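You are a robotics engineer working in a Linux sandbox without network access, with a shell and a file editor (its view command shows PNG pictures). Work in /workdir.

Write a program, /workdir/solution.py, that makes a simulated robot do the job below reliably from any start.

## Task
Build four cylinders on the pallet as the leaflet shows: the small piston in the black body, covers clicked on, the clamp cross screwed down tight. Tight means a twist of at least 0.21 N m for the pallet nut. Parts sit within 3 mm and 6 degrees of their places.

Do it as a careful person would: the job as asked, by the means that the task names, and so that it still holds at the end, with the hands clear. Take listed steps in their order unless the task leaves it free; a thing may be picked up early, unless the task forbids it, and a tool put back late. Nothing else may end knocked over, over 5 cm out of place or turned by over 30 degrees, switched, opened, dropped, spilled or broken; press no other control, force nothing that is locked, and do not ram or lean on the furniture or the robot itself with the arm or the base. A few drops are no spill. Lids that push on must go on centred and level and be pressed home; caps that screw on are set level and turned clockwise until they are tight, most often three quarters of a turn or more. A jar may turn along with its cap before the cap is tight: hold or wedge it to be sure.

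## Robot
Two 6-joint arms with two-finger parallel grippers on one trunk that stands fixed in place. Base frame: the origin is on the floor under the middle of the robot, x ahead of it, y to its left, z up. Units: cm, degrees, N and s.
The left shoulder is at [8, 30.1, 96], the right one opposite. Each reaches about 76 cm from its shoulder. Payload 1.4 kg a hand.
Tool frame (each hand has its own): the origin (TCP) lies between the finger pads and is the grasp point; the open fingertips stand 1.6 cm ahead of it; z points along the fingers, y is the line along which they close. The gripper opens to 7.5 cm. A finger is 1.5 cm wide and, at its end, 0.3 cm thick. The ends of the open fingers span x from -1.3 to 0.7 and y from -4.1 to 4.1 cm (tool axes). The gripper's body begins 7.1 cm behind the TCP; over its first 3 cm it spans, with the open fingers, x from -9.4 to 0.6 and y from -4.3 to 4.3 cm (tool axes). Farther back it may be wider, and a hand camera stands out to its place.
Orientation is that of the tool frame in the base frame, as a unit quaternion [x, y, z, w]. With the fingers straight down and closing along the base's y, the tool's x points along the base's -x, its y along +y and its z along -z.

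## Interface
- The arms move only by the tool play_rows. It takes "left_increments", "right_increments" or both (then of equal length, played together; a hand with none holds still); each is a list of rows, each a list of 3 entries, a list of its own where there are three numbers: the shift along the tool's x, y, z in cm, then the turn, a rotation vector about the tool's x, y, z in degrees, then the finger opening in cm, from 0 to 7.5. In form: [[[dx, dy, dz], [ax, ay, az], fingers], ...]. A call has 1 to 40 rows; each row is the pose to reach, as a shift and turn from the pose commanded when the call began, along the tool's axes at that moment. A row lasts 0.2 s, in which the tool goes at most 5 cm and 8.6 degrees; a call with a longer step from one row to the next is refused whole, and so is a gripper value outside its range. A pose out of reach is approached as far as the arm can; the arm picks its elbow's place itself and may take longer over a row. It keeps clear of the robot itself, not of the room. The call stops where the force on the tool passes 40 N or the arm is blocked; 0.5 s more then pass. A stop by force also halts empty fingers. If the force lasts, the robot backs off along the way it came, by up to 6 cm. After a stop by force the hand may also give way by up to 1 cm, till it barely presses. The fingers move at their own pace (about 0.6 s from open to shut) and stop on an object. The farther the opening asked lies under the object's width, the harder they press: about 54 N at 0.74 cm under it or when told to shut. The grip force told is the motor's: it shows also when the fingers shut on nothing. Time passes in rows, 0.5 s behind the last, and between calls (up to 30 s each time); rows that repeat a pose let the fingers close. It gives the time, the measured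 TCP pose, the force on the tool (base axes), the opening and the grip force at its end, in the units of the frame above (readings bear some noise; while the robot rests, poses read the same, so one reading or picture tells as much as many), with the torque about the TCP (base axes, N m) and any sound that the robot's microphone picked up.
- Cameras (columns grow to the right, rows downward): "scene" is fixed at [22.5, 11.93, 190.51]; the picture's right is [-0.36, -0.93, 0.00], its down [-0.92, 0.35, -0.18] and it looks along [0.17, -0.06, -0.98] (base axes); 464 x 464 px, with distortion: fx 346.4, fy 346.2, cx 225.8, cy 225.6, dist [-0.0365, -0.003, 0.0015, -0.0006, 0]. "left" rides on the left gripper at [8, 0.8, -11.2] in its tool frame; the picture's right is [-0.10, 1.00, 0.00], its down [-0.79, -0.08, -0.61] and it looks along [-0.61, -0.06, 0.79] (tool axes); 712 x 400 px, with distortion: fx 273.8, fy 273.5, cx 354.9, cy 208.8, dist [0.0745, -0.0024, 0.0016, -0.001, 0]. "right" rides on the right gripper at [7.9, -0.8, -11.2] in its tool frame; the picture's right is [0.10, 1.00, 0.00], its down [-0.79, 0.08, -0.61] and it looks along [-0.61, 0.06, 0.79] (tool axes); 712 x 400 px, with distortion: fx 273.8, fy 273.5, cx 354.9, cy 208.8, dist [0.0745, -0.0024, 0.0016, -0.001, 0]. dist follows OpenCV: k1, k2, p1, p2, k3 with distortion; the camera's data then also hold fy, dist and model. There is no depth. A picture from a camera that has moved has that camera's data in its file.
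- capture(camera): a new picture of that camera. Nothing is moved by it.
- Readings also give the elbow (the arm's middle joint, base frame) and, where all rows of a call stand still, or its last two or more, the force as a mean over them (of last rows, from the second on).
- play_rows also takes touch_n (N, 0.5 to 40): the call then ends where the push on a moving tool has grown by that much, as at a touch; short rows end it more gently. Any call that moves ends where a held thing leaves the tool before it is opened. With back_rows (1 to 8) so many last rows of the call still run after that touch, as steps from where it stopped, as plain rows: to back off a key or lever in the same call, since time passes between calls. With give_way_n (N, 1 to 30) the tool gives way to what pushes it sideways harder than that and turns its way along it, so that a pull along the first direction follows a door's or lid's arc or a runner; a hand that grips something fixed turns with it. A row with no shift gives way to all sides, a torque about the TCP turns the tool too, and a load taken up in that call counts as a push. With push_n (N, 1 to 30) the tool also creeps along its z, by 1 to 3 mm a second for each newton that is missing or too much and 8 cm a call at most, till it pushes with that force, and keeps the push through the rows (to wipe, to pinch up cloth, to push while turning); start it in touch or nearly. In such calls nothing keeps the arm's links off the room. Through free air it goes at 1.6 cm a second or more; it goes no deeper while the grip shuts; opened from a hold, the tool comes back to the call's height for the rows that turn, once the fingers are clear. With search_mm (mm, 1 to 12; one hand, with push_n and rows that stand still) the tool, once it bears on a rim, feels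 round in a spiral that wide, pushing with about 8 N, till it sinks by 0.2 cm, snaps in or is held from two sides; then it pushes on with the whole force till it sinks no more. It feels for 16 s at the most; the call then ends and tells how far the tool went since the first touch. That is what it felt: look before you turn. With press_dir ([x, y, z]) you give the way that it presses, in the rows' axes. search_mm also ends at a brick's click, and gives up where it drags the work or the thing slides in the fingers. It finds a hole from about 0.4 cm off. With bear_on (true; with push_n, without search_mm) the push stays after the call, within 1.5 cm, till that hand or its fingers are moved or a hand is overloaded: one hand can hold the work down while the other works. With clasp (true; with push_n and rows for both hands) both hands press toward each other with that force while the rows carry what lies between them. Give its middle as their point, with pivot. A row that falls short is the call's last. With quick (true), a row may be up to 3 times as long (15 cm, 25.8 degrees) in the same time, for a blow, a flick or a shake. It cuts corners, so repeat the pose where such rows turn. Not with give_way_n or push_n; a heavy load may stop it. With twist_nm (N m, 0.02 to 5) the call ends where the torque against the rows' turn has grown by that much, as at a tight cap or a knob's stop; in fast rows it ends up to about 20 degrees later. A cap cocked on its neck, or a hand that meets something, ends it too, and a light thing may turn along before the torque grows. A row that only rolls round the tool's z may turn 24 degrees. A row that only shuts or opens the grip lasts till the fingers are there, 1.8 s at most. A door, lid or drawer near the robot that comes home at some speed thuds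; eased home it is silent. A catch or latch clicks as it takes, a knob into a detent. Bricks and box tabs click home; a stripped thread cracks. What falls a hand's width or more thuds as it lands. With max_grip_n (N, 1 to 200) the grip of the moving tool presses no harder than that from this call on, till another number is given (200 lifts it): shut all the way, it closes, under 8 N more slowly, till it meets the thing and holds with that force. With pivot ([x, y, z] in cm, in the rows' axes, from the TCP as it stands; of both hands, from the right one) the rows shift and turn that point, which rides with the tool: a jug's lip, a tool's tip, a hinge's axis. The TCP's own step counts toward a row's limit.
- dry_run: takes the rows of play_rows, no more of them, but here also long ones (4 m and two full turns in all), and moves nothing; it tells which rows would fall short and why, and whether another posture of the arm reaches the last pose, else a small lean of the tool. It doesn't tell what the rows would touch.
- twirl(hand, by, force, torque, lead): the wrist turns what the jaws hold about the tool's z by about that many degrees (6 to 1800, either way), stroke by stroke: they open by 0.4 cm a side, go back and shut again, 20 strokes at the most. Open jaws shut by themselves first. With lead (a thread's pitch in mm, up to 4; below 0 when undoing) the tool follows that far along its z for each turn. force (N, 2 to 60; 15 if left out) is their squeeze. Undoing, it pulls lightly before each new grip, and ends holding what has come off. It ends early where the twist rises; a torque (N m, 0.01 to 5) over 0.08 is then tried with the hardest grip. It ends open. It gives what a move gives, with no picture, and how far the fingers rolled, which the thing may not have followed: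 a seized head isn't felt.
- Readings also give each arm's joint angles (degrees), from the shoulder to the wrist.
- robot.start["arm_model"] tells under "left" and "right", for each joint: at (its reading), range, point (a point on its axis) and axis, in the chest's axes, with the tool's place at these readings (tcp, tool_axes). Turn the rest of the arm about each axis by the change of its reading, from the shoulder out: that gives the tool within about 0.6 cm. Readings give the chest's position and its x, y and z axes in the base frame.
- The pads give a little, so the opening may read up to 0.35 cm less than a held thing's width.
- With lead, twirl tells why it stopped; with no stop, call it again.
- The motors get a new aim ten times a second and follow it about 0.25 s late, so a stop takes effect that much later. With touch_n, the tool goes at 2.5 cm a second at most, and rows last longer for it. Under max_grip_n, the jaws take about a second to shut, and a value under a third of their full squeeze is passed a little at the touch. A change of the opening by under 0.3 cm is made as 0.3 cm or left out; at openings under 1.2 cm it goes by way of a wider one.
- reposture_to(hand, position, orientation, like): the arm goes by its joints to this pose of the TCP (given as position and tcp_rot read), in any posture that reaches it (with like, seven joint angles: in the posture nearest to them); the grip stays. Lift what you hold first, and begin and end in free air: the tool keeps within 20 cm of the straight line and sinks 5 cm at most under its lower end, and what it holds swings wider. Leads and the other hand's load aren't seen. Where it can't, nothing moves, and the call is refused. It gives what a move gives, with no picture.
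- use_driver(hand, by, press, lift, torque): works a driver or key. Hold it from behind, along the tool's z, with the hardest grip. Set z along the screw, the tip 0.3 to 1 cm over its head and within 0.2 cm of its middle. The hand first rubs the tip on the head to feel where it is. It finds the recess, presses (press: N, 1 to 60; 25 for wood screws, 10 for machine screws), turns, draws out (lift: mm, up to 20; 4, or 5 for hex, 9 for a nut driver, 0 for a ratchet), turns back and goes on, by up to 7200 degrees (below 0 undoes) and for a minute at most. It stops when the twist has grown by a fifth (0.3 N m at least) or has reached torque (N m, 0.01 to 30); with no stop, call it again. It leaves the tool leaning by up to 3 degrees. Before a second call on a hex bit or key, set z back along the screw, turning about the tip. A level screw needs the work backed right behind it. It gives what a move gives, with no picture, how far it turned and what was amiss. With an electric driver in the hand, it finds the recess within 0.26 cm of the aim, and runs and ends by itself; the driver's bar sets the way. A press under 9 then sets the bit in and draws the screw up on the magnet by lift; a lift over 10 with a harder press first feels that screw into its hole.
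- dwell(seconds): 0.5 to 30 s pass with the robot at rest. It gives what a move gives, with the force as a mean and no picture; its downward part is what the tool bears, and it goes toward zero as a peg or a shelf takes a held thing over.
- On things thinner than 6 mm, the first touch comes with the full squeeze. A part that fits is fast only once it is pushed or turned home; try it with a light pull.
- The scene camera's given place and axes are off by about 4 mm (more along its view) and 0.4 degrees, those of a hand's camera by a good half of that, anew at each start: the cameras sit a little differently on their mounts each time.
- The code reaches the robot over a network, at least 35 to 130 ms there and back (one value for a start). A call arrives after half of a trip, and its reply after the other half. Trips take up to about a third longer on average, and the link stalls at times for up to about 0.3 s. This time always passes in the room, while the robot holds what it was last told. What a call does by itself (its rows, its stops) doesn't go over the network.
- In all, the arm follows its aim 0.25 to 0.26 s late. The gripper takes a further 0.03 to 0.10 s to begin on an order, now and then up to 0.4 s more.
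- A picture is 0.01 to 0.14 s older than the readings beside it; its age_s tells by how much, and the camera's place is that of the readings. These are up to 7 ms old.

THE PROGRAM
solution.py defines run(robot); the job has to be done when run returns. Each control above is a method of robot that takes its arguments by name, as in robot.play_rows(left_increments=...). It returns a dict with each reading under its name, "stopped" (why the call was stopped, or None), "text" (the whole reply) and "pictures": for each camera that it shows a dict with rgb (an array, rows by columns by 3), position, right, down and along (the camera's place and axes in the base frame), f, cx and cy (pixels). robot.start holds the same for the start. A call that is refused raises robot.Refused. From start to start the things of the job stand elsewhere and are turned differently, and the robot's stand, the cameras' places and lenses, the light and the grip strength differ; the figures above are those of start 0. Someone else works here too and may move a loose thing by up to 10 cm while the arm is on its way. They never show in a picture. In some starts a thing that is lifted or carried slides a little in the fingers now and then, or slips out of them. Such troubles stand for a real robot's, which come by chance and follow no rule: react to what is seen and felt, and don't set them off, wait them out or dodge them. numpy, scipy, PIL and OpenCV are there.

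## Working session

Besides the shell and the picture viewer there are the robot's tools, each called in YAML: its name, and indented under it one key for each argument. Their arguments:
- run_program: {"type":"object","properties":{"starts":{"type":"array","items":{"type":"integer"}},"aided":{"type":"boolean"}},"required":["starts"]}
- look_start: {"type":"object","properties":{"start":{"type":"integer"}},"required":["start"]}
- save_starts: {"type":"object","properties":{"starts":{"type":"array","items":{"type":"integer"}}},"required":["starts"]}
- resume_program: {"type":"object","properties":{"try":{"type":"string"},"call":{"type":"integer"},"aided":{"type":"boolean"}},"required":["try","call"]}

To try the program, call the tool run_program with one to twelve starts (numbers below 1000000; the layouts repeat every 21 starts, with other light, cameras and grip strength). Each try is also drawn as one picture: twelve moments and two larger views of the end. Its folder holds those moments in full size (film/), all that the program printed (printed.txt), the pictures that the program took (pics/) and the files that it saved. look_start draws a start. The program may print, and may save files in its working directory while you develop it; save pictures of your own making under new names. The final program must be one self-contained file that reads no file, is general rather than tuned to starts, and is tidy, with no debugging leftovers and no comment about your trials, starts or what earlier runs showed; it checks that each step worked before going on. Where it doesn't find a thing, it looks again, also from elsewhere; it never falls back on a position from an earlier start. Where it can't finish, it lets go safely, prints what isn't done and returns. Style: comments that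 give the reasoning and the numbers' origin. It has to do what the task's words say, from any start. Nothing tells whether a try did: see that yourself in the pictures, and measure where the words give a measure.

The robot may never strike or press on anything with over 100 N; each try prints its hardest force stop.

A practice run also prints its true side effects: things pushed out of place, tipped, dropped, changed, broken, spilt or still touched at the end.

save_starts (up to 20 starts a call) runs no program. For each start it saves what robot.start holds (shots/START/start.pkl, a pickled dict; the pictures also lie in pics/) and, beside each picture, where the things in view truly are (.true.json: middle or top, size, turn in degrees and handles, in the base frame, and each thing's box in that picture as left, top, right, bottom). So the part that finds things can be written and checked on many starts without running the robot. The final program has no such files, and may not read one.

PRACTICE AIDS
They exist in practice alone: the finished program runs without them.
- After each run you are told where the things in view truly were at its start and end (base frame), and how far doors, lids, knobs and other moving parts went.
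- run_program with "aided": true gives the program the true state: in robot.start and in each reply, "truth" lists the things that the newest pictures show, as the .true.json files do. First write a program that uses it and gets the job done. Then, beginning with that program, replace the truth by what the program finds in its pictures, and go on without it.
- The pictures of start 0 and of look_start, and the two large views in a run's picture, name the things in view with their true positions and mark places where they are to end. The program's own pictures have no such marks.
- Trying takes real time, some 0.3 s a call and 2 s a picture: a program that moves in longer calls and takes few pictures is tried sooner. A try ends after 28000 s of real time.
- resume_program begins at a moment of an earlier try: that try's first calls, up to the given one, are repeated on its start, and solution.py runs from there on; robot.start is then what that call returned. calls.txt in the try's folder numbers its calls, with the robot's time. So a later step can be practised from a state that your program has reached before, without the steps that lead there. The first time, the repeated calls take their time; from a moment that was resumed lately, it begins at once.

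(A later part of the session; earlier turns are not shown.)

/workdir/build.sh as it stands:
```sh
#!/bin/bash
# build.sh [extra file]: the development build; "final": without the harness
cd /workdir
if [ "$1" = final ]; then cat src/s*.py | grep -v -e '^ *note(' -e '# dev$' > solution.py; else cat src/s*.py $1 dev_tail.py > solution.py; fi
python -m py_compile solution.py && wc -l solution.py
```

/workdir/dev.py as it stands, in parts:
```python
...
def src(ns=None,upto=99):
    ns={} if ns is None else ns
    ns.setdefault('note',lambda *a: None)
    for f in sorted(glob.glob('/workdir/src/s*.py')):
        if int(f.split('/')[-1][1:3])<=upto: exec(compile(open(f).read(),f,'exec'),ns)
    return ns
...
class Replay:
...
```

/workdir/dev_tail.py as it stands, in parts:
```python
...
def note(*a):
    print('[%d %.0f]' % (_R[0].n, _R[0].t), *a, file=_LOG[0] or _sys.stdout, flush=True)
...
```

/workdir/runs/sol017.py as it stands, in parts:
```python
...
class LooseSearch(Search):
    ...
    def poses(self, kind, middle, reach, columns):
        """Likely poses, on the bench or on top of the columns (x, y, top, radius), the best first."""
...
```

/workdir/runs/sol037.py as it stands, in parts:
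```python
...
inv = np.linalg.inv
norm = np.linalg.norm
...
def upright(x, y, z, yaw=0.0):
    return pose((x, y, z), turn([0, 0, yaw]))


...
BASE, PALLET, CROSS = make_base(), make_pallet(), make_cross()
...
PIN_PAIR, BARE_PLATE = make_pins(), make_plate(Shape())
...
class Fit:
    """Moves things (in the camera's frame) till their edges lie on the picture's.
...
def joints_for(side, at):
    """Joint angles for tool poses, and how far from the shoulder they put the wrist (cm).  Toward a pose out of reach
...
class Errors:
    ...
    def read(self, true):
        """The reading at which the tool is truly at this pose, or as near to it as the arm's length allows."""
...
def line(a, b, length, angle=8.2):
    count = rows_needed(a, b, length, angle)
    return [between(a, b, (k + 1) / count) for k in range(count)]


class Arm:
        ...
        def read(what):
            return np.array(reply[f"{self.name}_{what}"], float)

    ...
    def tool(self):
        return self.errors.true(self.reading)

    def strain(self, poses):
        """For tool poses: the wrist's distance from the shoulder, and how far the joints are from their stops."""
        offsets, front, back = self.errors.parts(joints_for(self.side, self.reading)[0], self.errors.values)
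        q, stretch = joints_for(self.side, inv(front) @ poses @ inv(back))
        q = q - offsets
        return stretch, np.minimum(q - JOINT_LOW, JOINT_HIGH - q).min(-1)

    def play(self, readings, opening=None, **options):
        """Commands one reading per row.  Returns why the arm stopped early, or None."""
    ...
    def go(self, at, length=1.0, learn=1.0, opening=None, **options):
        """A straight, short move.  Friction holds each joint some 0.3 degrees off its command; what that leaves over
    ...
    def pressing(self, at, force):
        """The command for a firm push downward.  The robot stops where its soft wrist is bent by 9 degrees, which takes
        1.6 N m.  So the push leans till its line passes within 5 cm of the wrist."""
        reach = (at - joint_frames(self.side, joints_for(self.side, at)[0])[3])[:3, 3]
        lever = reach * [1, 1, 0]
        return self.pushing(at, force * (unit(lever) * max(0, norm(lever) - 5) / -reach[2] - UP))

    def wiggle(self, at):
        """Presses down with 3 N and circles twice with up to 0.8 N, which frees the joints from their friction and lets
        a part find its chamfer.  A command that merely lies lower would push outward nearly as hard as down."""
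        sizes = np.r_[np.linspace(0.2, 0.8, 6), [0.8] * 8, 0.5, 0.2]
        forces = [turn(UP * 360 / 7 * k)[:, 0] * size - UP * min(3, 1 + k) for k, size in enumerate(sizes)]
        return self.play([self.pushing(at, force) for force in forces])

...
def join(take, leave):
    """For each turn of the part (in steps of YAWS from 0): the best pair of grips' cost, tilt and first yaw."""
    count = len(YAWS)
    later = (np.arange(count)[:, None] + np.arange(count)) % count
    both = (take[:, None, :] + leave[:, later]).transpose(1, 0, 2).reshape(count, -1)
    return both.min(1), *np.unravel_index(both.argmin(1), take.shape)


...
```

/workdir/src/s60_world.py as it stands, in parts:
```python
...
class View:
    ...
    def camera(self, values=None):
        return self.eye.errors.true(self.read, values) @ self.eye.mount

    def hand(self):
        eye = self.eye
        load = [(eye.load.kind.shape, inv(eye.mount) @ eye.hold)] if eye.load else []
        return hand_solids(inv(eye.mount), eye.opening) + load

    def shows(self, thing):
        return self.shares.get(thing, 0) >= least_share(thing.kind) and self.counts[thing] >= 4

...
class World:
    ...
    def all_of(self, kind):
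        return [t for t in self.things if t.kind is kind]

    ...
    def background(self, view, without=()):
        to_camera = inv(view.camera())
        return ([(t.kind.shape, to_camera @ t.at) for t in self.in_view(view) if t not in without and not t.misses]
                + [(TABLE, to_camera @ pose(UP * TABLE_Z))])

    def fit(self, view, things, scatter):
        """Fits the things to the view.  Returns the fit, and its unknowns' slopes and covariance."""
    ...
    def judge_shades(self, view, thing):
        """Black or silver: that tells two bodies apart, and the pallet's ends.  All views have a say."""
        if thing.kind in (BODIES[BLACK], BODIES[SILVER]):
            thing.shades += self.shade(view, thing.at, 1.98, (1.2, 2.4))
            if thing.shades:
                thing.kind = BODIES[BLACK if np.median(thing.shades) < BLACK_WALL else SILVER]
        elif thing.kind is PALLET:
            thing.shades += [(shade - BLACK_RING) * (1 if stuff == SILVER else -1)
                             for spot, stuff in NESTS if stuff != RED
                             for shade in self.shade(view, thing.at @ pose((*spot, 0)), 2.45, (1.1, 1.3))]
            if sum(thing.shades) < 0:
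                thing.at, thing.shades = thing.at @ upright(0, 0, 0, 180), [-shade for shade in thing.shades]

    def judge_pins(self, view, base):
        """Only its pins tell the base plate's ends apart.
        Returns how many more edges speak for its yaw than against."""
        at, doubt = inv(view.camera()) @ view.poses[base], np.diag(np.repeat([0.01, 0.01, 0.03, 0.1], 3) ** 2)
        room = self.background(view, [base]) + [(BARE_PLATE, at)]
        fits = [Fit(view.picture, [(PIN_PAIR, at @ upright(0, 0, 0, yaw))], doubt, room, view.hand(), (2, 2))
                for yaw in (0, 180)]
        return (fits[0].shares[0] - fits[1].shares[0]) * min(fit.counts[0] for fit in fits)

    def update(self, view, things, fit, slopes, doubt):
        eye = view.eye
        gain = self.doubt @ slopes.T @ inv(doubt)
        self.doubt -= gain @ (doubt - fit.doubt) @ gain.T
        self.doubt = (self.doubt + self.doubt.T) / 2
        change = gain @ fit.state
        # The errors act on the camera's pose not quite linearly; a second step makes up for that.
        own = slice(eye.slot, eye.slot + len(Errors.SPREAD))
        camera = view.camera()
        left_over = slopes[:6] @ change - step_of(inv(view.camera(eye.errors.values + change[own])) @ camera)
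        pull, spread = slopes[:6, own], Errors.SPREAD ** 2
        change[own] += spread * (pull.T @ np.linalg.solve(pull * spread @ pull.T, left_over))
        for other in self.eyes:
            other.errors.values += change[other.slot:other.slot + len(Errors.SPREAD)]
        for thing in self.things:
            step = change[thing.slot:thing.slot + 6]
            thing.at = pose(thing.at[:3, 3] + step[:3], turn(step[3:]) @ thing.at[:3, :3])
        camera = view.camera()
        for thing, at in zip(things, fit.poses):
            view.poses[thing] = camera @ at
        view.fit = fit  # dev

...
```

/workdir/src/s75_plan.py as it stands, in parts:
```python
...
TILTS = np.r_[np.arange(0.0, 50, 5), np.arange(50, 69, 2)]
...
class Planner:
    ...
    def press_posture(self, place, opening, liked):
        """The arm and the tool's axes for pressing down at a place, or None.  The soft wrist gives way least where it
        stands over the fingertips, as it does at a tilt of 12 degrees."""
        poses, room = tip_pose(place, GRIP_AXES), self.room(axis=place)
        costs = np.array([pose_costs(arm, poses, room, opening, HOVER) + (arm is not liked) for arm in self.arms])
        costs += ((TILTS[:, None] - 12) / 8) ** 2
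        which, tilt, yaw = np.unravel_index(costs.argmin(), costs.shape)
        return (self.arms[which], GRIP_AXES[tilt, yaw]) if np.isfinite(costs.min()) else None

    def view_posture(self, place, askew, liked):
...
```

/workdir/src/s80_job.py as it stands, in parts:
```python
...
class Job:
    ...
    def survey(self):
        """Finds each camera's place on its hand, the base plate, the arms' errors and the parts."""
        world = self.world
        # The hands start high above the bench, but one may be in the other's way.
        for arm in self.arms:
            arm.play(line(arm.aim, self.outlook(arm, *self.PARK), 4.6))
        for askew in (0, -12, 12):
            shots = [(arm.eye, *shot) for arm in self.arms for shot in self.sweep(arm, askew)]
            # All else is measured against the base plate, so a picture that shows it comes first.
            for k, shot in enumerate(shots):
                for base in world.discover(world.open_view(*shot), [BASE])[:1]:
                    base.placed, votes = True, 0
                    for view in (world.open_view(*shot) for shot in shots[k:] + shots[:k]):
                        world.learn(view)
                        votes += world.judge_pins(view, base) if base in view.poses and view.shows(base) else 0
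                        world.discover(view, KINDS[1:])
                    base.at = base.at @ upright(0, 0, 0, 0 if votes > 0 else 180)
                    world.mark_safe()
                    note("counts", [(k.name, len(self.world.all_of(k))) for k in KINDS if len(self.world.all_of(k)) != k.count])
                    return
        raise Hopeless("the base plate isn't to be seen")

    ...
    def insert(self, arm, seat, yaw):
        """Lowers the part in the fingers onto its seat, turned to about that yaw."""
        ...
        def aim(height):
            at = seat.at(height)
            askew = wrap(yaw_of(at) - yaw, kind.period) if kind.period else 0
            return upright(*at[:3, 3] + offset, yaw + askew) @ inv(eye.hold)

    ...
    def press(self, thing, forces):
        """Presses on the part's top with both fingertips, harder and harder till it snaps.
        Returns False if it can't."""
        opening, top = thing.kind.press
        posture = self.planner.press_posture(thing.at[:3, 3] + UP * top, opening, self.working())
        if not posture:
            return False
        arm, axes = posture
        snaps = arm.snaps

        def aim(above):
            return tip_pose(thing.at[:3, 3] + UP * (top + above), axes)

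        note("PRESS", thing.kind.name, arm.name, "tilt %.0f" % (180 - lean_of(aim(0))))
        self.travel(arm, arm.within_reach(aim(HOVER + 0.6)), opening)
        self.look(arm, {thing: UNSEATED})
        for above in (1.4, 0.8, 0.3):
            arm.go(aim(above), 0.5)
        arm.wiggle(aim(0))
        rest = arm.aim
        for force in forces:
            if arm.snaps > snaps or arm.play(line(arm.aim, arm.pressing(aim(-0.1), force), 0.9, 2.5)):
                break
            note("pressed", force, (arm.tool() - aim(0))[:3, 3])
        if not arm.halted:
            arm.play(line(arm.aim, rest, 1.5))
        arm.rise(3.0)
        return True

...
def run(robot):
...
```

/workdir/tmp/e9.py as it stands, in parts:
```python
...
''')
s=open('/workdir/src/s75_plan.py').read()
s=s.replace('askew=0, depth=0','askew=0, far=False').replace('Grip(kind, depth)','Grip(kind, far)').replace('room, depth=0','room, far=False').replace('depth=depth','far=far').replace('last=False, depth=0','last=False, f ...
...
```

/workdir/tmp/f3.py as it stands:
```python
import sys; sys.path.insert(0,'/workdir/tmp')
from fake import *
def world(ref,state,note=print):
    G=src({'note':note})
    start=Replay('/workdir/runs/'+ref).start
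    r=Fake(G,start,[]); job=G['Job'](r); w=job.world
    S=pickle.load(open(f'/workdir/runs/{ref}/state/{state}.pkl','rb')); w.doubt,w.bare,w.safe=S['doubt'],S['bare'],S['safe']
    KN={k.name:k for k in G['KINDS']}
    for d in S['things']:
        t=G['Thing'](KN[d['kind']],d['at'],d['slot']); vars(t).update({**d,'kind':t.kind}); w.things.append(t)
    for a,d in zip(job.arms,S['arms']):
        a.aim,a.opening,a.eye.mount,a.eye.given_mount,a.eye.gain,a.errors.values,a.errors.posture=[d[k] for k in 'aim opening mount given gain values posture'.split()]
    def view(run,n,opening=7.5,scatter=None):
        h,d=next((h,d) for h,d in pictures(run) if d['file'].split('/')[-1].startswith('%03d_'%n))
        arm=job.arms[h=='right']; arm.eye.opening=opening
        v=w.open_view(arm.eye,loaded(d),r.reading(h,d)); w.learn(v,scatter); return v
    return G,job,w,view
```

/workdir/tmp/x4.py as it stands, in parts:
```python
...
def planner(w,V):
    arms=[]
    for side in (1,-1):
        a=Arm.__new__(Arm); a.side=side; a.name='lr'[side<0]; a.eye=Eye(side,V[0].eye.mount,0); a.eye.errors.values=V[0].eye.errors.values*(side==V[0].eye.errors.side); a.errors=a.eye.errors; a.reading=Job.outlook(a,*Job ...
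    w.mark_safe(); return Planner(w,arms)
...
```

```bash
cd /workdir && python - <<'E'
import re
p='src/s60_world.py'; s=open(p).read()
old=s[s.index('    def judge_pins(self, view, base):'):s.index('    def update(self, view, things')]
new='''    def votes(self, view, thing, shape, yaw, hiding=()):
        """How many more of the shape's edges speak for the thing's yaw than for one that is turned by so much."""
        at = inv(view.camera()) @ view.poses.get(thing, thing.at)
        doubt = np.diag(np.repeat([0.01, 0.01, 0.03, 0.1], 3) ** 2)
        room = self.background(view, [thing]) + [(other, at) for other in hiding]
        fits = [Fit(view.picture, [(shape, at @ upright(0, 0, 0, by))], doubt, room, view.hand(), (2, 2))
                for by in (0, yaw)]
        return (fits[0].shares[0] - fits[1].shares[0]) * min(fit.counts[0] for fit in fits)

'''
s=s.replace(old,new)
s=s.replace('''        elif thing.kind is PALLET:
            thing.shades += [''','''        elif thing.kind is PALLET:
            # Its rings and post, which have most of its edges, fit after a quarter turn as well.  Its outline doesn't.
            if view.shares[thing] < 0.9 and self.votes(view, thing, PALLET.shape, 90) < -15:
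                note("QUARTER TURN")
                thing.at, thing.shades = thing.at @ upright(0, 0, 0, 90), []
            thing.shades += [''')
open(p,'w').write(s)
p='src/s80_job.py'; s=open(p).read()
s=s.replace('''                        votes += world.judge_pins(view, base) if base in view.poses and view.shows(base) else 0
''','''                        # Only its pins tell its ends apart.
                        if base in view.poses and view.shows(base):
                            votes += world.votes(view, base, PIN_PAIR, 180, [BARE_PLATE])
''')
open(p,'w').write(s)
E
grep -n judge_pins src/* dev_tail.py; cat > tmp/q2.py <<'E'
import sys; sys.path.insert(0,'/workdir')
from dev import *
np.set_printoptions(suppress=True,precision=2,linewidth=200); cv2.setNumThreads(1)
def one(run):
    out=[]
    G=src({'note':lambda *a:out.append(a[0]) if a[0].startswith('QUART') else None})
    W=G['World']; old=W.votes
    def v(self,view,thing,*a):
        x=old(self,view,thing,*a)
        if thing.kind is G['PALLET']: out.append('%.0f'%x)
        return x
    W.votes=v
    r=Replay(run); job=G['Job'](r)
    try: job.survey()
    except r.End: out.append('END')
    p=job.world.all_of(G['PALLET'])[0]; b=job.world.all_of(G['BASE'])[0]
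    return run[-13:]+' '+' '.join(out)+' | %s yaw %.1f base %.1f shades %.2f'%(p.at[:2,3],G['yaw_of'](p.at),G['yaw_of'](b.at),sum(p.shades))
if __name__=='__main__':
    import multiprocessing as mp
    with mp.Pool(2) as p:
        for l in p.imap(one,['/workdir/runs/'+r for r in sys.argv[1:]]): print(l,flush=True)
E
OMP_NUM_THREADS=1 timeout 560 python tmp/q2.py 037_start2137 036_start2158 037_start2143 036_start2165 036_start2168 037_start2144; ls runs/037_start2137; 
```

```text
037_start2137 -50 QUARTER TURN | [52.01 24.92] yaw -100.5 base -91.5 shades 2.06
036_start2158 74 10 | [52.07 24.87] yaw -100.6 base -91.7 shades 1.89
037_start2143 -2 | [57.91 25.91] yaw 93.3 base -91.1 shades 2.26
036_start2165 19 61 | [69.48 32.74] yaw -128.2 base -91.2 shades 0.70
036_start2168 4 | [61.43 30.65] yaw -92.1 base -88.8 shades 1.50
037_start2144 23 63 | [69.31 32.7 ] yaw -128.0 base -91.0 shades 0.58
calls.txt
film
film.png
log.txt
look
pics
printed.txt
rec.pkl
solution.py
state
```

```bash
cd /workdir && grep -n "PRESS\|pressed\|STOP\|stop\|stands cover" runs/037_start2144/log.txt | cut -c1-200 | head -60; cat tmp/st2.py | head -40; cat dev_tail.py | head -80
```

```text
790:[572 552] stands cover [ 0.04 -0.03  0.07] lean 0.2
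791:[572 552] PRESS cover right tilt 30
805:[588 561]     r 5 rows [59.1  -0.3  82.66] lag [0. 0. 0.] F [2.9 1.4 0. ] T [-0.01 -0.05  0.02] w 2.51  ['stops so far: 1, the hardest at 40 N', 'stopped in row 5 (right hand): the force on the to
806:[589 562]     r 1 rows [59.04 -0.44 82.91] lag [ 0.11  0.14 -0.66] F [-8.  -4.8 -0.7] T [-0.04 -0.08  0.  ] w 2.51  ['stops so far: 1, the hardest at 40 N']
807:[590 563]     r 3 rows [58.23 -0.88 81.41] lag [ 0.95  0.68 -0.2 ] F [-26.3 -14.6   0.8] T [-0.04  0.01  0.02] w 2.51  ['stops so far: 1, the hardest at 40 N']
808:[591 564]     r 16 rows [57.94 -0.9  81.24] lag [0. 0. 0.] F [-2.1 -1.6 -0.7] T [-0.04 -0.02  0.01] w 2.51  ['stops so far: 2, the hardest at 40 N', 'stopped in row 2 (right hand): the force on th
809:[592 567]     r 9 rows [58.61 -0.52 81.05] lag [-3.26 -2.15 -6.96] F [-8.  -3.4 13.5] T [-0.09  0.14  0.01] w 2.51  ['stops so far: 2, the hardest at 40 N']
810:[592 567] pressed 12 [-0.88 -0.37 -0.44]
811:[593 568]     r 4 rows [58.33 -0.56 80.46] lag [-4.43 -3.02 -8.52] F [-16.7  -9.   15. ] T [ 0.02  0.06 -0.03] w 2.51  ['stops so far: 2, the hardest at 40 N']
812:[593 568] pressed 16 [-1.17 -0.4  -1.03]
813:[594 569]     r 4 rows [58.18 -0.82 79.92] lag [-5.79 -3.67 -9.99] F [-0.7 -0.7 17.6] T [-0.04  0.09 -0.08] w 2.51  ['stops so far: 2, the hardest at 40 N']
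814:[594 569] pressed 20 [-1.32 -0.67 -1.57]
815:[595 571]     r 4 rows [58.33 -0.66 80.23] lag [ -7.54  -4.82 -12.27] F [ 0.1 -0.5 23.2] T [-0.06  0.13 -0.01] w 2.51  ['stops so far: 2, the hardest at 40 N']
816:[595 571] pressed 24 [-1.17 -0.51 -1.26]
817:[596 572]     r 3 rows [58.72 -0.4  81.78] lag [0. 0. 0.] F [-6.6 -3.7  2.6] T [ 0.04 -0.1  -0.03] w 2.51  ['stops so far: 3, the hardest at 40 N', 'stopped in row 3 (right hand): the arm was bloc
818:[597 574]     r 4 rows [57.11 -1.38 82.58] lag [1.11 0.68 2.44] F [-11.   -6.5  -1.5] T [-0.01  0.05 -0.01] w 2.51  ['stops so far: 3, the hardest at 40 N']
821:[599 574] stands cover [0.12 0.05 0.28] lean 0.5
822:[599 574] PRESS cover right tilt 35
823:[600 577]     r 8 rows [59.97  0.22 85.08] lag [-0.54 -0.42 -0.98] F [2.8 2.  0.9] T [ 0.    0.02 -0.04] w 2.51  ['stops so far: 3, the hardest at 40 N']
825:[603 578]     r 2 rows [59.91  0.2  85.03] lag [-0.49 -0.41 -0.92] F [1.8 0.1 1. ] T [0.02 0.01 0.01] w 2.51  ['stops so far: 3, the hardest at 40 N']
827:[606 579]     r 2 rows [59.9   0.19 85.  ] lag [-0.47 -0.4  -0.89] F [2.1 1.2 1. ] T [ 0.03  0.   -0.02] w 2.51  ['stops so far: 3, the hardest at 40 N']
830:[609 581]     r 5 rows [59.16 -0.36 81.85] lag [-0.29 -0.27  0.25] F [2.7 2.  0.7] T [ 0.    0.   -0.04] w 2.51  ['stops so far: 3, the hardest at 40 N']
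831:[610 582]     r 2 rows [59.62 -0.05 83.23] lag [-0.5  -0.42 -0.55] F [-4.1 -1.8  0.7] T [ 0.01 -0.07 -0.01] w 2.51  ['stops so far: 3, the hardest at 40 N']
832:[611 584]     r 3 rows [59.33 -0.3  81.74] lag [-0.44 -0.33 -0.3 ] F [1. 1. 0.] T [0.02 0.02 0.01] w 2.51  ['stops so far: 3, the hardest at 40 N']
833:[612 587]     r 16 rows [59.19 -0.37 81.43] lag [-1.44 -0.84 -2.17] F [-2.4 -0.5  2.9] T [-0.01  0.01 -0.02] w 2.51  ['stops so far: 3, the hardest at 40 N']
834:[613 589]     r 7 rows [59.17 -0.34 81.  ] lag [-4.16 -2.67 -6.98] F [-4.1 -1.4 10.6] T [-0.06  0.06 -0.04] w 2.51  ['stops so far: 3, the hardest at 40 N']
835:[613 589] pressed 12 [-0.22 -0.13 -0.68]
836:[614 591]     r 4 rows [59.17 -0.33 80.78] lag [-5.66 -3.61 -8.95] F [-4.8 -1.6 15.1] T [-0.05  0.01  0.01] w 2.51  ['stops so far: 3, the hardest at 40 N']
837:[614 591] pressed 16 [-0.22 -0.11 -0.9 ]
838:[615 592]     r 4 rows [59.   -0.35 80.52] lag [ -7.05  -4.55 -10.76] F [-0.2  0.3 19.7] T [-0.04  0.09 -0.01] w 2.51  ['heard: snap', 'stops so far: 3, the hardest at 40 N']
839:[615 592] pressed 20 [-0.39 -0.14 -1.17]
840:[616 594]     r 8 rows [59.26 -0.41 81.42] lag [-1.52 -0.8  -2.15] F [5.2 3.2 3.2] T [-0.03  0.02 -0.04] w 2.51  ['stops so far: 3, the hardest at 40 N']
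841:[617 596]     r 6 rows [59.27 -0.35 84.52] lag [-0.45 -0.39 -0.41] F [-1.8 -1.5 -0.1] T [ 0.   -0.06 -0.03] w 2.51  ['stops so far: 3, the hardest at 40 N']
844:[619 596] stands cover [ 0.06 -0.02  0.01] lean 0.4
846:[620 600]     r 12 rows [41.94 -6.03 80.93] lag [-0.59 -0.35 -0.28] F [-0.4 -0.2  1.1] T [0.04 0.   0.01] w 5.81  ['stops so far: 3, the hardest at 40 N']
850:[623 602]     r 4 rows [41.39 -6.33 76.75] lag [-0.68 -0.41 -0.38] F [-1.  -0.7  1.3] T [-0.02  0.02  0.03] w 5.81  ['stops so far: 3, the hardest at 40 N']
851:[624 603]     r 2 rows [41.18 -6.45 76.12] lag [-0.55 -0.34 -0.31] F [-1.3 -2.9  2. ] T [ 0.03 -0.03 -0.01] w 5.81  ['stops so far: 3, the hardest at 40 N']
852:[625 604]     r 1 rows [41.29 -6.43 76.09] lag [-0.53 -0.3  -0.2 ] F [-0.2 -0.9  0.2] T [ 0.02 -0.01  0.  ] w 5.81  ['stops so far: 3, the hardest at 40 N']
853:[626 605]     r 1 rows [41.29 -6.45 76.1 ] lag [-0.52 -0.24 -0.11] F [-1.5 -0.9 -0.6] T [-0.01 -0.02  0.  ] w 5.81  ['stops so far: 3, the hardest at 40 N']
854:[627 606]     r 1 rows [41.34 -6.31 76.14] lag [-0.54 -0.33 -0.07] F [0.8 0.4 0.9] T [0.02 0.04 0.02] w 5.81  ['stops so far: 3, the hardest at 40 N']
858:[630 608]     r 1 rows [41.41 -6.39 76.22] lag [-0.57 -0.31 -0.08] F [-0.3 -1.3  0.7] T [0.01 0.   0.  ] w 3.82  ['stops so far: 3, the hardest at 40 N']
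860:[631 609]     r 3 rows [41.21 -6.64 76.74] lag [-0.34 -0.08  0.64] F [-0.7 -1.3 -1.3] T [ 0.04 -0.01  0.  ] w 3.82  ['stops so far: 3, the hardest at 40 N']
864:[634 613]     r 15 rows [59.53 -6.87 84.74] lag [-0.35 -0.25  0.15] F [1.6 0.4 0.1] T [ 0.04 -0.02 -0.02] w 3.82  ['stops so far: 3, the hardest at 40 N']
868:[637 614]     r 2 rows [59.09 -7.07 84.29] lag [-0.27 -0.27  0.22] F [ 1.7  0.8 -0.7] T [-0.04  0.06  0.01] w 3.82  ['stops so far: 3, the hardest at 40 N']
869:[638 615]     r 1 rows [59.19 -7.08 84.26] lag [-0.29 -0.28 -0.14] F [-0.1 -0.7 -0.6] T [-0.02 -0.02 -0.01] w 3.82  ['stops so far: 3, the hardest at 40 N']
873:[641 617]     r 2 rows [59.24 -7.09 83.81] lag [-0.35 -0.29 -0.4 ] F [-2.9 -0.5 -0.4] T [-0.05  0.   -0.03] w 3.82  ['stops so far: 3, the hardest at 40 N']
874:[642 618]     r 2 rows [59.32 -7.12 83.41] lag [-0.48 -0.25 -0.51] F [-4.5 -1.2  0.7] T [-0.01 -0.01 -0.04] w 3.82  ['stops so far: 3, the hardest at 40 N']
876:[643 619]     r 3 rows [58.87 -7.2  84.25] lag [-0.13 -0.16  0.55] F [-0.5  0.2 -1.2] T [ 0.01  0.   -0.02] w 3.82  ['stops so far: 3, the hardest at 40 N']
880:[646 620]     r 2 rows [59.16 -7.07 84.14] lag [-0.41 -0.29 -0.21] F [0.5 0.4 0.2] T [-0.03  0.01  0.  ] w 3.82  ['stops so far: 3, the hardest at 40 N']
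881:[647 621]     r 1 rows [59.14 -7.1  84.02] lag [-0.37 -0.28 -0.31] F [-1.8 -1.5  0.5] T [-0.01  0.02 -0.03] w 3.82  ['stops so far: 3, the hardest at 40 N']
885:[650 622]     r 1 rows [59.19 -7.04 83.58] lag [-0.39 -0.34 -0.32] F [-5.7 -2.6 -0.3] T [0.03 0.02 0.02] w 3.82  ['stops so far: 3, the hardest at 40 N']
886:[651 623]     r 1 rows [59.1  -7.07 82.97] lag [-0.31 -0.35 -0.05] F [ 3.4  0.8 -0.2] T [-0.01 -0.01 -0.02] w 3.82  ['stops so far: 3, the hardest at 40 N']
888:[652 624]     r 3 rows [59.18 -7.04 82.49] lag [-0.34 -0.39 -0.28] F [-0.2  0.3  0.5] T [-0.01  0.03 -0.01] w 3.82  ['stops so far: 3, the hardest at 40 N']
890:[653 625]     r 4 rows [59.27 -7.08 81.23] lag [-0.44 -0.35 -0.39] F [0.7 0.4 0.2] T [-0.03  0.03  0.01] w 3.82  ['stops so far: 3, the hardest at 40 N']
892:[654 626]     r 1 rows [59.3  -7.06 81.18] lag [-0.47 -0.37 -0.34] F [ 0.4 -0.3 -0.5] T [-0.01  0.02 -0.02] w 5.02  ['stops so far: 3, the hardest at 40 N']
893:[655 628]     r 5 rows [59.22 -7.17 84.17] lag [-0.27 -0.22  0.36] F [-4.8 -1.2  0.1] T [-0.03 -0.01 -0.01] w 5.02  ['stops so far: 3, the hardest at 40 N']
895:[658 629]     r 2 rows [59.24 -7.19 84.2 ] lag [-0.29 -0.2   0.32] F [-0.4  0.3 -0.1] T [-0.01  0.   -0.04] w 5.02  ['stops so far: 3, the hardest at 40 N']
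898:[660 629] stands cover [ 0.03 -0.    0.16] lean 0.3
899:[660 629] PRESS cover right tilt 25
900:[661 632]     r 9 rows [59.74 -6.59 84.04] lag [-0.3  -0.29  0.03] F [2.2 1.  1.1] T [-0.02  0.03  0.  ] w 2.53  ['stops so far: 3, the hardest at 40 N']
import sys,glob,re,pickle,os; sys.path.insert(0,'/workdir')
from dev import *
np.set_printoptions(suppress=True,precision=2,linewidth=200)
G=src({'note':lambda *a:None})
rows=[]
for d in sorted(glob.glob('runs/03[0-7]_*')+glob.glob('runs/02[3-9]_*')):
    try: f=open(d+'/rec.pkl','rb'); L=open(d+'/log.txt').read().split('\n')
    except: continue
    ST={int(os.path.basename(x)[:-4]):pickle.load(open(x,'rb'))['arms'] for x in glob.glob(d+'/state/*.pkl')}
    if not ST: continue
    R=[]
    while True:
        try: name,kw,rep=pickle.load(f)
        except Exception: break
        rep.pop('pictures',None); R.append((name,kw,rep))
    prev=None
    for l in L:
        m=re.match(r'\[(\d+) \d+\] +look shift \[(.*?)\] \[(.*?)\](.*)',l)
        if not m: continue
        n=int(m.group(1))
        if n<=min(ST) or n>=len(R) or R[n][0]!='capture': continue
        b=re.search(r'basepl:([\d.]+)/(\d+)',m.group(4))
        if not b or float(b.group(1))<0.8 or int(b.group(2))<30: continue
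        h=R[n][1]['camera']; k=n; side=1 if h=='left' else -1
        while h+'_joint angles' not in R[k][2]: k-=1
        rep=R[k][2]; at=G['pose'](rep[h+'_position'],Rot.from_quat(rep[h+'_tcp_rot']).as_matrix())
        E=G['Errors'](side); E.values=ST[max(s for s in ST if s<n)][h=='right']['values'].copy(); E.values[21:]=0
        if len(E.values)!=27: continue
        true=E.true(at); s=np.array(m.group(2).split(),float)
        p=at[:2,3]-(6,30*side); p/=np.linalg.norm(p)
        off,front,back=E.parts(G['joints_for'](side,at)[0],E.values)
        rows.append((G['joints_for'](side,at)[1],G['joints_for'](side,np.linalg.inv(front)@true@np.linalg.inv(back))[1],G['joints_for'](side,true)[1],s[:2]@p,int(d.split('start')[1])%21,side,n))
rows=np.array(rows); np.save('tmp/st2.npy',rows)
for c,name in ((0,'read'),(1,'model'),(2,'nominal')):
    print(name)
    for lo,hi in ((48,49.5),(49.5,50),(50,50.5),(50.5,51),(51,51.3),(51.3,51.6),(51.6,52),(52,55)):
        a=rows[(rows[:,c]>=lo)&(rows[:,c]<hi)]
        if len(a): print('  ',lo,hi,len(a),np.percentile(a[:,3],[0,25,50,75,100]))
print(rows[np.argsort(-rows[:,2])[:14]])


# ================================================================ development harness (not part of the final program)
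import pickle as _pickle, time as _time, traceback as _tb, os as _os, sys as _sys
np.set_printoptions(suppress=True, linewidth=200, precision=2)
cv2.setNumThreads(1)
class _Rec:
    def __init__(s, robot):
        s.r, s.start, s.Refused, s.n, s.t = robot, robot.start, robot.Refused, 0, 0.0
        s.f = open('rec.pkl', 'wb'); s.put('start', {}, robot.start)
    def put(s, name, kw, rep):
        out = dict(rep)
        out['pictures'] = {c: {**p, 'rgb': cv2.imencode('.png', p['rgb'], [cv2.IMWRITE_PNG_COMPRESSION, 1])[1]} for c, p in rep.get('pictures', {}).items()}
        _pickle.dump((name, kw, out), s.f); s.f.flush()
    def __getattr__(s, name):
        def call(**kw):
            s.n += 1
            try: rep = getattr(s.r, name)(**kw)
            except s.Refused as e:
                s.put(name, kw, {'refused': str(e)}); raise
            s.t = rep.get('t', s.t); s.put(name, kw, rep); return rep
        return call
_R = [None]; _LOG = [None]
def note(*a):
    print('[%d %.0f]' % (_R[0].n, _R[0].t), *a, file=_LOG[0] or _sys.stdout, flush=True)
_play = Arm.play
def _p(self, readings, opening=None, **o):
    try: r = _play(self, readings, opening, **o); return r
    finally:
        extra = [l for l in self.text.split('\n') if not l.startswith(('left_', 'right_', 't:', 'chest', 'left joints', 'right joints'))]
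        note('   ', self.name[0], len(readings), 'rows', (self.tool()[:3, 3]), 'lag', (self.aim - self.reading)[:3, 3], 'F', self.force, 'T', self.torque, 'w', self.width, o or '', extra or '')
Arm.play = _p
_learn = World.learn
def _l(self, view, scatter=None):
    before = view.camera() @ inv(view.eye.mount); _learn(self, view, scatter); after = view.camera() @ inv(view.eye.mount)
    note('    look', 'shift', (after - before)[:3, 3], turn_of(after @ inv(before)), ' '.join('%s%s:%.2f/%d' % ('*' if t is view.eye.load else '', t.kind.name.replace(' ', '')[:6], view.shares[t], view.counts[t]) for t in view.shares if t and view.counts[t] >= 3))
    im = (255 * (view.picture.raw / 255.) ** 0.75).astype(np.uint8)
    im = cv2.resize(im, None, fx=2, fy=2, interpolation=cv2.INTER_CUBIC)
    for f in (getattr(view, 'fit', None), getattr(view, 'load_fit', None)):
      if f is not None and f.edges is not None:
        e = f.edges; st = np.array(f.poses)[e.owner]; X = np.einsum('kij,kj->ki', st[:, :3, :3], e.own) + st[:, :3, 3]
        for uv, ok in zip(view.picture.project(X), f.found):
            cv2.circle(im, tuple(np.rint(((uv + 0.5) * 2 - 0.5) * 8).astype(int).tolist()), 6, (0, 255, 0) if ok else (255, 0, 255), -1, cv2.LINE_AA, 3)
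    _os.makedirs('look', exist_ok=True); cv2.imwrite('look/%04d.jpg' % _R[0].n, im[::-1, ::-1, ::-1], [cv2.IMWRITE_JPEG_QUALITY, 85])
World.learn = _l
_KN = {k.name: k for k in KINDS}
def _dump(job):
    w = job.world
    _os.makedirs('state', exist_ok=True)
    _pickle.dump(dict(things=[{**vars(t), 'kind': t.kind.name} for t in w.things], doubt=w.doubt, bare=w.bare, safe=w.safe, parked=[a in job.parked for a in job.arms],
        arms=[dict(aim=a.aim, opening=a.opening, mount=a.eye.mount, given=a.eye.given_mount, gain=a.eye.gain, values=a.errors.values, posture=a.errors.posture) for a in job.arms]),
        open('state/%d.pkl' % _R[0].n, 'wb'))
def _restore(robot, path):
    S = _pickle.load(open(path, 'rb')); start = robot.start
    robot.start = {**robot.dwell(seconds=0.5), 'pictures': {c: robot.capture(camera=c)['pictures'][c] for c in ('left', 'right')}}
    job = Job(robot); w = job.world; w.doubt, w.bare = S['doubt'], S['bare']
    for d in S['things']:
        t = Thing(_KN[d['kind']], d['at'], d['slot']); vars(t).update({**d, 'kind': t.kind}); w.things.append(t)
    w.mark_safe(); w.safe = S.get('safe', w.safe)
    for a, d, p in zip(job.arms, S['arms'], S['parked']):
        a.aim, a.opening, a.eye.mount, a.eye.given_mount, a.eye.gain, a.errors.values, a.errors.posture = [d[k] for k in 'aim opening mount given gain values posture'.split()]
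        a.eye.opening = a.width
        if p: job.parked.add(a)
    return job
_bring = Job.bring
def _b(self, seat):
    for t in self.world.all_of(seat.kind):
        if t.placed and norm((t.at - seat.at(0))[:2, 3]) < 1.5 and getattr(self, 'resumed', 0): seat.thing = t; return
    self.resumed = 0; _dump(self); return _bring(self, seat)
Job.bring = _b
def _finish(job):
    try: job.build(); print('done')
    except Trouble as t: print('not done', t); note('TROUBLE', t)
    job.retire()
if 'RESUME' in globals():
    def run(robot):
        job = _restore(robot, RESUME); job.resumed = 1
        job.survey = lambda: None
        if 'after' in globals(): after(job)
        else: _finish(job)
```

```bash
cd /workdir && sed -n 776,830p runs/037_start2144/log.txt | cut -c1-260
```

```text
[564 541]     r 1 rows [59.41 -0.17 83.58] lag [0.01 0.02 0.46] F [ 1.3  0.9 -1.2] T [-0.02  0.   -0.02] w 3.82  
[564 541] m4 [0.06 0.04 0.25]
[565 542]     r 3 rows [59.4  -0.25 82.58] lag [-0.01  0.09  0.43] F [-0.4  0.1  0.2] T [-0.03  0.02  0.02] w 3.82  
[565 542] down to 4.4 [ 0.04 -0.04  0.07]
[566 544]     r 4 rows [59.48 -0.09 81.81] lag [-0.08 -0.07 -0.19] F [0.4 0.1 0.4] T [0.   0.04 0.05] w 3.82  
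[566 544] down to 3.0300000000000002 [0.12 0.12 0.67]
[566 544] wiggle 0.6724747321123346
[567 548]     r 16 rows [59.1  -0.38 81.13] lag [-0.91 -0.45 -0.89] F [-3.  -1.8  0.1] T [ 0.04 -0.05  0.02] w 3.82  
[568 549]     r 6 rows [59.47 -0.25 81.2 ] lag [-0.08  0.09  0.44] F [-6.2 -4.1  0.1] T [ 0.04 -0.03  0.  ] w 3.82  
[568 549] down to 3.0300000000000002 [ 0.11 -0.04  0.06]
[569 550]     r 1 rows [59.51 -0.14 81.27] lag [-0.11 -0.02  0.36] F [1.1 0.8 0. ] T [ 0.02 -0.03 -0.01] w 5.02  
[570 552]     r 5 rows [59.72  0.01 85.2 ] lag [-0.16 -0.1   0.1 ] F [-1.9 -0.8 -0.3] T [ 0.06 -0.06 -0.02] w 5.02  
[572 552]     drift 0.256733775138855
[572 552]     look shift [0.01 0.02 0.08] [ 0.02 -0.01  0.01] basepl:0.96/68 largep:1.00/11 cover:0.92/70 blackb:0.95/33 redbod:1.00/15 cover:0.80/45 largep:0.63/11 smallp:0.76/29 pallet:0.91/157
[572 552] stands cover [ 0.04 -0.03  0.07] lean 0.2
[572 552] PRESS cover right tilt 30
[573 554]     r 3 rows [59.96  0.18 84.81] lag [-0.44 -0.35 -0.89] F [-3.2 -2.  -1.1] T [ 0.02 -0.06  0.04] w 2.51  
[575 554]     drift 1.897216558456421
[576 555]     r 2 rows [59.6  -0.02 84.56] lag [-0.09 -0.15 -0.59] F [-6.4 -4.  -0.4] T [ 0.03 -0.06  0.06] w 2.51  
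[578 555]     drift 8.999465942382812
[579 556]     r 2 rows [59.76  0.05 84.8 ] lag [-0.24 -0.22 -0.85] F [-6.3 -3.6  0.8] T [ 0.03 -0.09 -0.02] w 2.51  
[581 556]     drift 0.14962691068649292
[581 556]     look shift [0. 0. 0.] [-0.  0. -0.] basepl:0.06/74 largep:0.20/21 cover:0.18/76 blackb:0.11/49 redbod:0.25/22 cover:0.15/44 largep:0.18/10 smallp:0.22/34 pallet:0.30/227
[582 558]     r 2 rows [59.76  0.05 84.8 ] lag [-0.24 -0.22 -0.85] F [-6.3 -2.9 -0.6] T [ 0.03  0.   -0.01] w 2.51  
[584 558]     drift 0.7513553500175476
[584 558]     look shift [0. 0. 0.] [-0.  0. -0.] basepl:0.05/74 largep:0.25/16 cover:0.18/76 blackb:0.17/50 redbod:0.16/24 cover:0.11/44 largep:0.21/11 smallp:0.24/35 pallet:0.31/216
[585 559]     r 2 rows [59.77  0.05 84.8 ] lag [-0.25 -0.22 -0.85] F [-6.4 -3.5  0.6] T [ 0.05 -0.06  0.03] w 2.51  
[587 559]     drift 0.21516025066375732
[587 559]     look shift [-1.09 -0.47 -0.15] [ 0.15 -0.09  0.22] basepl:0.96/83 largep:0.93/24 cover:0.94/70 blackb:0.80/63 redbod:0.91/11 cover:0.77/44 largep:0.76/10 smallp:0.77/33 pallet:0.84/247
[588 561]     r 5 rows [59.1  -0.3  82.66] lag [0. 0. 0.] F [2.9 1.4 0. ] T [-0.01 -0.05  0.02] w 2.51  ['stops so far: 1, the hardest at 40 N', 'stopped in row 5 (right hand): the force on the tool passed its limit at 40 N (the readings are from after the sto
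[589 562]     r 1 rows [59.04 -0.44 82.91] lag [ 0.11  0.14 -0.66] F [-8.  -4.8 -0.7] T [-0.04 -0.08  0.  ] w 2.51  ['stops so far: 1, the hardest at 40 N']
[590 563]     r 3 rows [58.23 -0.88 81.41] lag [ 0.95  0.68 -0.2 ] F [-26.3 -14.6   0.8] T [-0.04  0.01  0.02] w 2.51  ['stops so far: 1, the hardest at 40 N']
[591 564]     r 16 rows [57.94 -0.9  81.24] lag [0. 0. 0.] F [-2.1 -1.6 -0.7] T [-0.04 -0.02  0.01] w 2.51  ['stops so far: 2, the hardest at 40 N', 'stopped in row 2 (right hand): the force on the tool passed its limit at 40 N (the readings are from after the
[592 567]     r 9 rows [58.61 -0.52 81.05] lag [-3.26 -2.15 -6.96] F [-8.  -3.4 13.5] T [-0.09  0.14  0.01] w 2.51  ['stops so far: 2, the hardest at 40 N']
[592 567] pressed 12 [-0.88 -0.37 -0.44]
[593 568]     r 4 rows [58.33 -0.56 80.46] lag [-4.43 -3.02 -8.52] F [-16.7  -9.   15. ] T [ 0.02  0.06 -0.03] w 2.51  ['stops so far: 2, the hardest at 40 N']
[593 568] pressed 16 [-1.17 -0.4  -1.03]
[594 569]     r 4 rows [58.18 -0.82 79.92] lag [-5.79 -3.67 -9.99] F [-0.7 -0.7 17.6] T [-0.04  0.09 -0.08] w 2.51  ['stops so far: 2, the hardest at 40 N']
[594 569] pressed 20 [-1.32 -0.67 -1.57]
[595 571]     r 4 rows [58.33 -0.66 80.23] lag [ -7.54  -4.82 -12.27] F [ 0.1 -0.5 23.2] T [-0.06  0.13 -0.01] w 2.51  ['stops so far: 2, the hardest at 40 N']
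[595 571] pressed 24 [-1.17 -0.51 -1.26]
[596 572]     r 3 rows [58.72 -0.4  81.78] lag [0. 0. 0.] F [-6.6 -3.7  2.6] T [ 0.04 -0.1  -0.03] w 2.51  ['stops so far: 3, the hardest at 40 N', 'stopped in row 3 (right hand): the arm was blocked (hand on something outside); the commanded pose is now the m
[597 574]     r 4 rows [57.11 -1.38 82.58] lag [1.11 0.68 2.44] F [-11.   -6.5  -1.5] T [-0.01  0.05 -0.01] w 2.51  ['stops so far: 3, the hardest at 40 N']
[599 574]     drift 0.22873680293560028
[599 574]     look shift [-0.29 -0.22 -0.19] [-0.04  0.   -0.07] basepl:0.99/137 largep:0.78/49 largep:0.87/22 cover:0.97/37 blackb:0.82/68 redbod:0.92/16 silver:0.37/49 redbod:0.24/50 cover:0.82/43 largep:0.67/8 smallp:0.70/31 pallet:0.90/362
[599 574] stands cover [0.12 0.05 0.28] lean 0.5
[599 574] PRESS cover right tilt 35
[600 577]     r 8 rows [59.97  0.22 85.08] lag [-0.54 -0.42 -0.98] F [2.8 2.  0.9] T [ 0.    0.02 -0.04] w 2.51  ['stops so far: 3, the hardest at 40 N']
[602 577]     drift 6.040302276611328
[603 578]     r 2 rows [59.91  0.2  85.03] lag [-0.49 -0.41 -0.92] F [1.8 0.1 1. ] T [0.02 0.01 0.01] w 2.51  ['stops so far: 3, the hardest at 40 N']
[605 578]     drift 1.727276086807251
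[606 579]     r 2 rows [59.9   0.19 85.  ] lag [-0.47 -0.4  -0.89] F [2.1 1.2 1. ] T [ 0.03  0.   -0.02] w 2.51  ['stops so far: 3, the hardest at 40 N']
[608 579]     drift 0.5334768295288086
[608 579]     look shift [0.18 0.07 0.18] [ 0.04 -0.04  0.01] basepl:0.95/65 largep:0.54/7 cover:0.93/74 blackb:0.98/31 redbod:0.91/13 cover:0.89/45 largep:0.78/10 smallp:0.74/27 pallet:0.91/149
[609 581]     r 5 rows [59.16 -0.36 81.85] lag [-0.29 -0.27  0.25] F [2.7 2.  0.7] T [ 0.    0.   -0.04] w 2.51  ['stops so far: 3, the hardest at 40 N']
```

```bash
cd /workdir && python - <<'E'
p='src/s80_job.py'; s=open(p).read()
old=s[s.index('''        for above in (1.4, 0.8, 0.3):
            arm.go(aim(above), 0.5)'''):s.index('''        if not arm.halted:
            arm.play(line(arm.aim, rest, 1.5))''')]
new='''        stopped = any(arm.go(aim(above), 0.5) for above in (1.4, 0.8, 0.3)) or arm.wiggle(aim(0))
        rest = arm.aim
        note("over", (arm.tool() - aim(0))[:3, 3])
        for force in forces:
            # Farther off the middle than half their width, the fingertips would slide off.
            if stopped or arm.snaps > snaps or norm((arm.tool() - aim(0))[:2, 3]) > 0.75:
                break
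            stopped = arm.play(line(arm.aim, arm.pressing(aim(-0.1), force), 0.9, 2.5))
            note("pressed", force, (arm.tool() - aim(0))[:3, 3])
'''
s=s.replace(old,new); open(p,'w').write(s)
p='src/s75_plan.py'; s=open(p).read()
s=s.replace('''        costs += ((TILTS[:, None] - 12) / 8) ** 2
''','''        costs += ((TILTS[:, None] - 12) / 8) ** 2
        # An arm's errors are mostly found with its elbow bent, and may promise more reach than its links have.
        costs += [12 * np.maximum(joints_for(arm.side, poses)[1] - 50.7, 0) for arm in self.arms]
''')
open(p,'w').write(s)
E
cat > tmp/q3.py <<'E'
import sys,re; sys.path.insert(0,'/workdir/tmp')
from f3 import *
import os
for d in sorted(glob.glob('runs/03[67]_start*')):
    run=d.split('/')[-1]
    L=open(d+'/log.txt').read().split('\n')
    st=sorted(int(os.path.basename(x)[:-4]) for x in glob.glob(d+'/state/*.pkl'))
    P=[(int(m.group(1)),m.group(2),m.group(3)) for l in L for m in [re.match(r'\[(\d+) \d+\] PRESS cover (\w+) tilt (\d+)',l)] if m]
    if not P: continue
    G,job,w,view=world(run,max(s for s in st if s<P[-1][0]),lambda *a:None)
    out=[]
    for b in sorted((t for t in w.things if t.kind in G['BODIES'].values()),key=lambda t:-t.at[0,3]):
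        place=b.at[:3,3]+[0,0,3.18-0.52+1.39+0.3]
        arm,axes=job.planner.press_posture(place,2.5,job.arms[1])
        at=G['tip_pose'](place,axes)
        out.append('%s%.0f(%.1f/%.1f)'%(arm.name[0],180-G['lean_of'](at),arm.strain(at)[0],G['joints_for'](arm.side,at)[1]))
    print(run[-4:],int(run[-4:])%21,' '.join(out),'| was',' '.join(p[1][0]+p[2] for p in P))
E
python tmp/q3.py
```

```text
2157 15 r25(49.7/49.7) l20(49.6/49.8) r15(48.5/48.5) l15(46.0/46.3) | was r25 l20 r15 l15
2158 16 r25(50.4/49.8) r20(49.5/48.8) r15(49.4/49.0) r15(45.8/45.2) | was r25 r20 r15 r15
2159 17 l15(46.6/46.1) l15(49.7/49.0) l15(40.7/40.1) r15(47.0/48.0) | was l15 l15 l15 r15
2160 18 l15(49.7/49.7) l20(50.4/50.2) l15(43.7/43.7) r20(48.7/48.3) | was l15 l20 l15 r20
2161 19 l15(49.4/49.1) l20(49.4/49.0) l15(43.1/42.8) l15(45.7/45.2) | was l15 l20 l15 l15
2162 20 l20(50.3/50.7) l15(49.7/50.0) l15(46.8/47.2) l15(43.5/43.9) | was l20 l15 l15 l15
2163 0 l15(48.5/48.7) l20(48.6/48.7) l15(42.1/42.3) l15(44.7/44.9) | was l15 l20 l15 l15
2164 1 l30(50.4/50.1) r35(48.8/49.3) l20(48.8/48.5) r20(49.7/50.3) | was l30 r35 l20 r20
2166 3 r20(47.6/48.1) l15(48.1/48.1) r15(44.5/44.9) r15(48.8/49.1) | was l20 l15 r15 l15
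2167 4 l25(48.4/48.5) l25(50.4/50.6) l15(48.9/49.0) l15(46.5/46.6) | was l25 l25 l15 l15
2168 5 l30(49.6/49.7) l25(49.2/49.2) l20(48.2/48.4) l15(47.5/47.6) | was l30 l25 l20 l15
2133 12 r25(49.9/49.8) l20(48.9/49.7) r15(48.7/48.5) l15(45.4/46.2) | was l25 l20 r15 l15
2134 13 r15(49.0/49.8) l15(46.8/47.0) r15(43.7/44.4) r15(48.0/48.6) | was l20 l15 l15 r15
2135 14 l15(45.0/45.3) l15(48.1/48.4) l15(39.1/39.4) r15(46.9/47.2) | was l15 l15 l15 r15
2136 15 r25(49.7/49.6) l20(49.6/49.8) r15(48.5/48.4) l15(46.0/46.3) | was r25 l20 r15 l15
2138 17 l15(46.7/46.2) l15(49.8/49.1) l15(40.8/40.2) r15(46.9/48.0) | was l15 l15 l15 r15
2139 18 l15(49.7/49.8) l20(50.3/50.4) l15(43.7/43.8) r20(48.6/48.3) | was l15 l20 l15 r20
2140 19 l15(49.4/49.2) l20(49.4/49.1) l15(43.1/42.8) l15(45.7/45.3) | was l15 l20 l15 l15
2141 20 r50(49.2/48.7) l15(49.5/49.8) l20(50.1/50.4) l15(43.5/43.8) l15(46.6/46.9) | was l15 l20 l15 l15
2142 0 l15(48.5/48.8) l20(48.5/48.8) l15(42.2/42.5) l15(44.8/45.0) | was l15 l20 l15 l15
2143 1 l30(50.4/50.3) r35(48.7/49.7) l20(48.8/48.8) r20(49.7/50.7) | was l30 r35 l20 r20
2144 2 r35(48.4/49.5) r30(47.6/48.7) r20(49.5/50.7) r15(48.4/49.5) | was r30 r35 r25 r20 r15
```

```bash
cd /workdir && ./build.sh && cp solution.py runs/sol038.py && python -c "
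import ast;ast.parse(open('solution.py').read())"
```

```text
2922 solution.py
```

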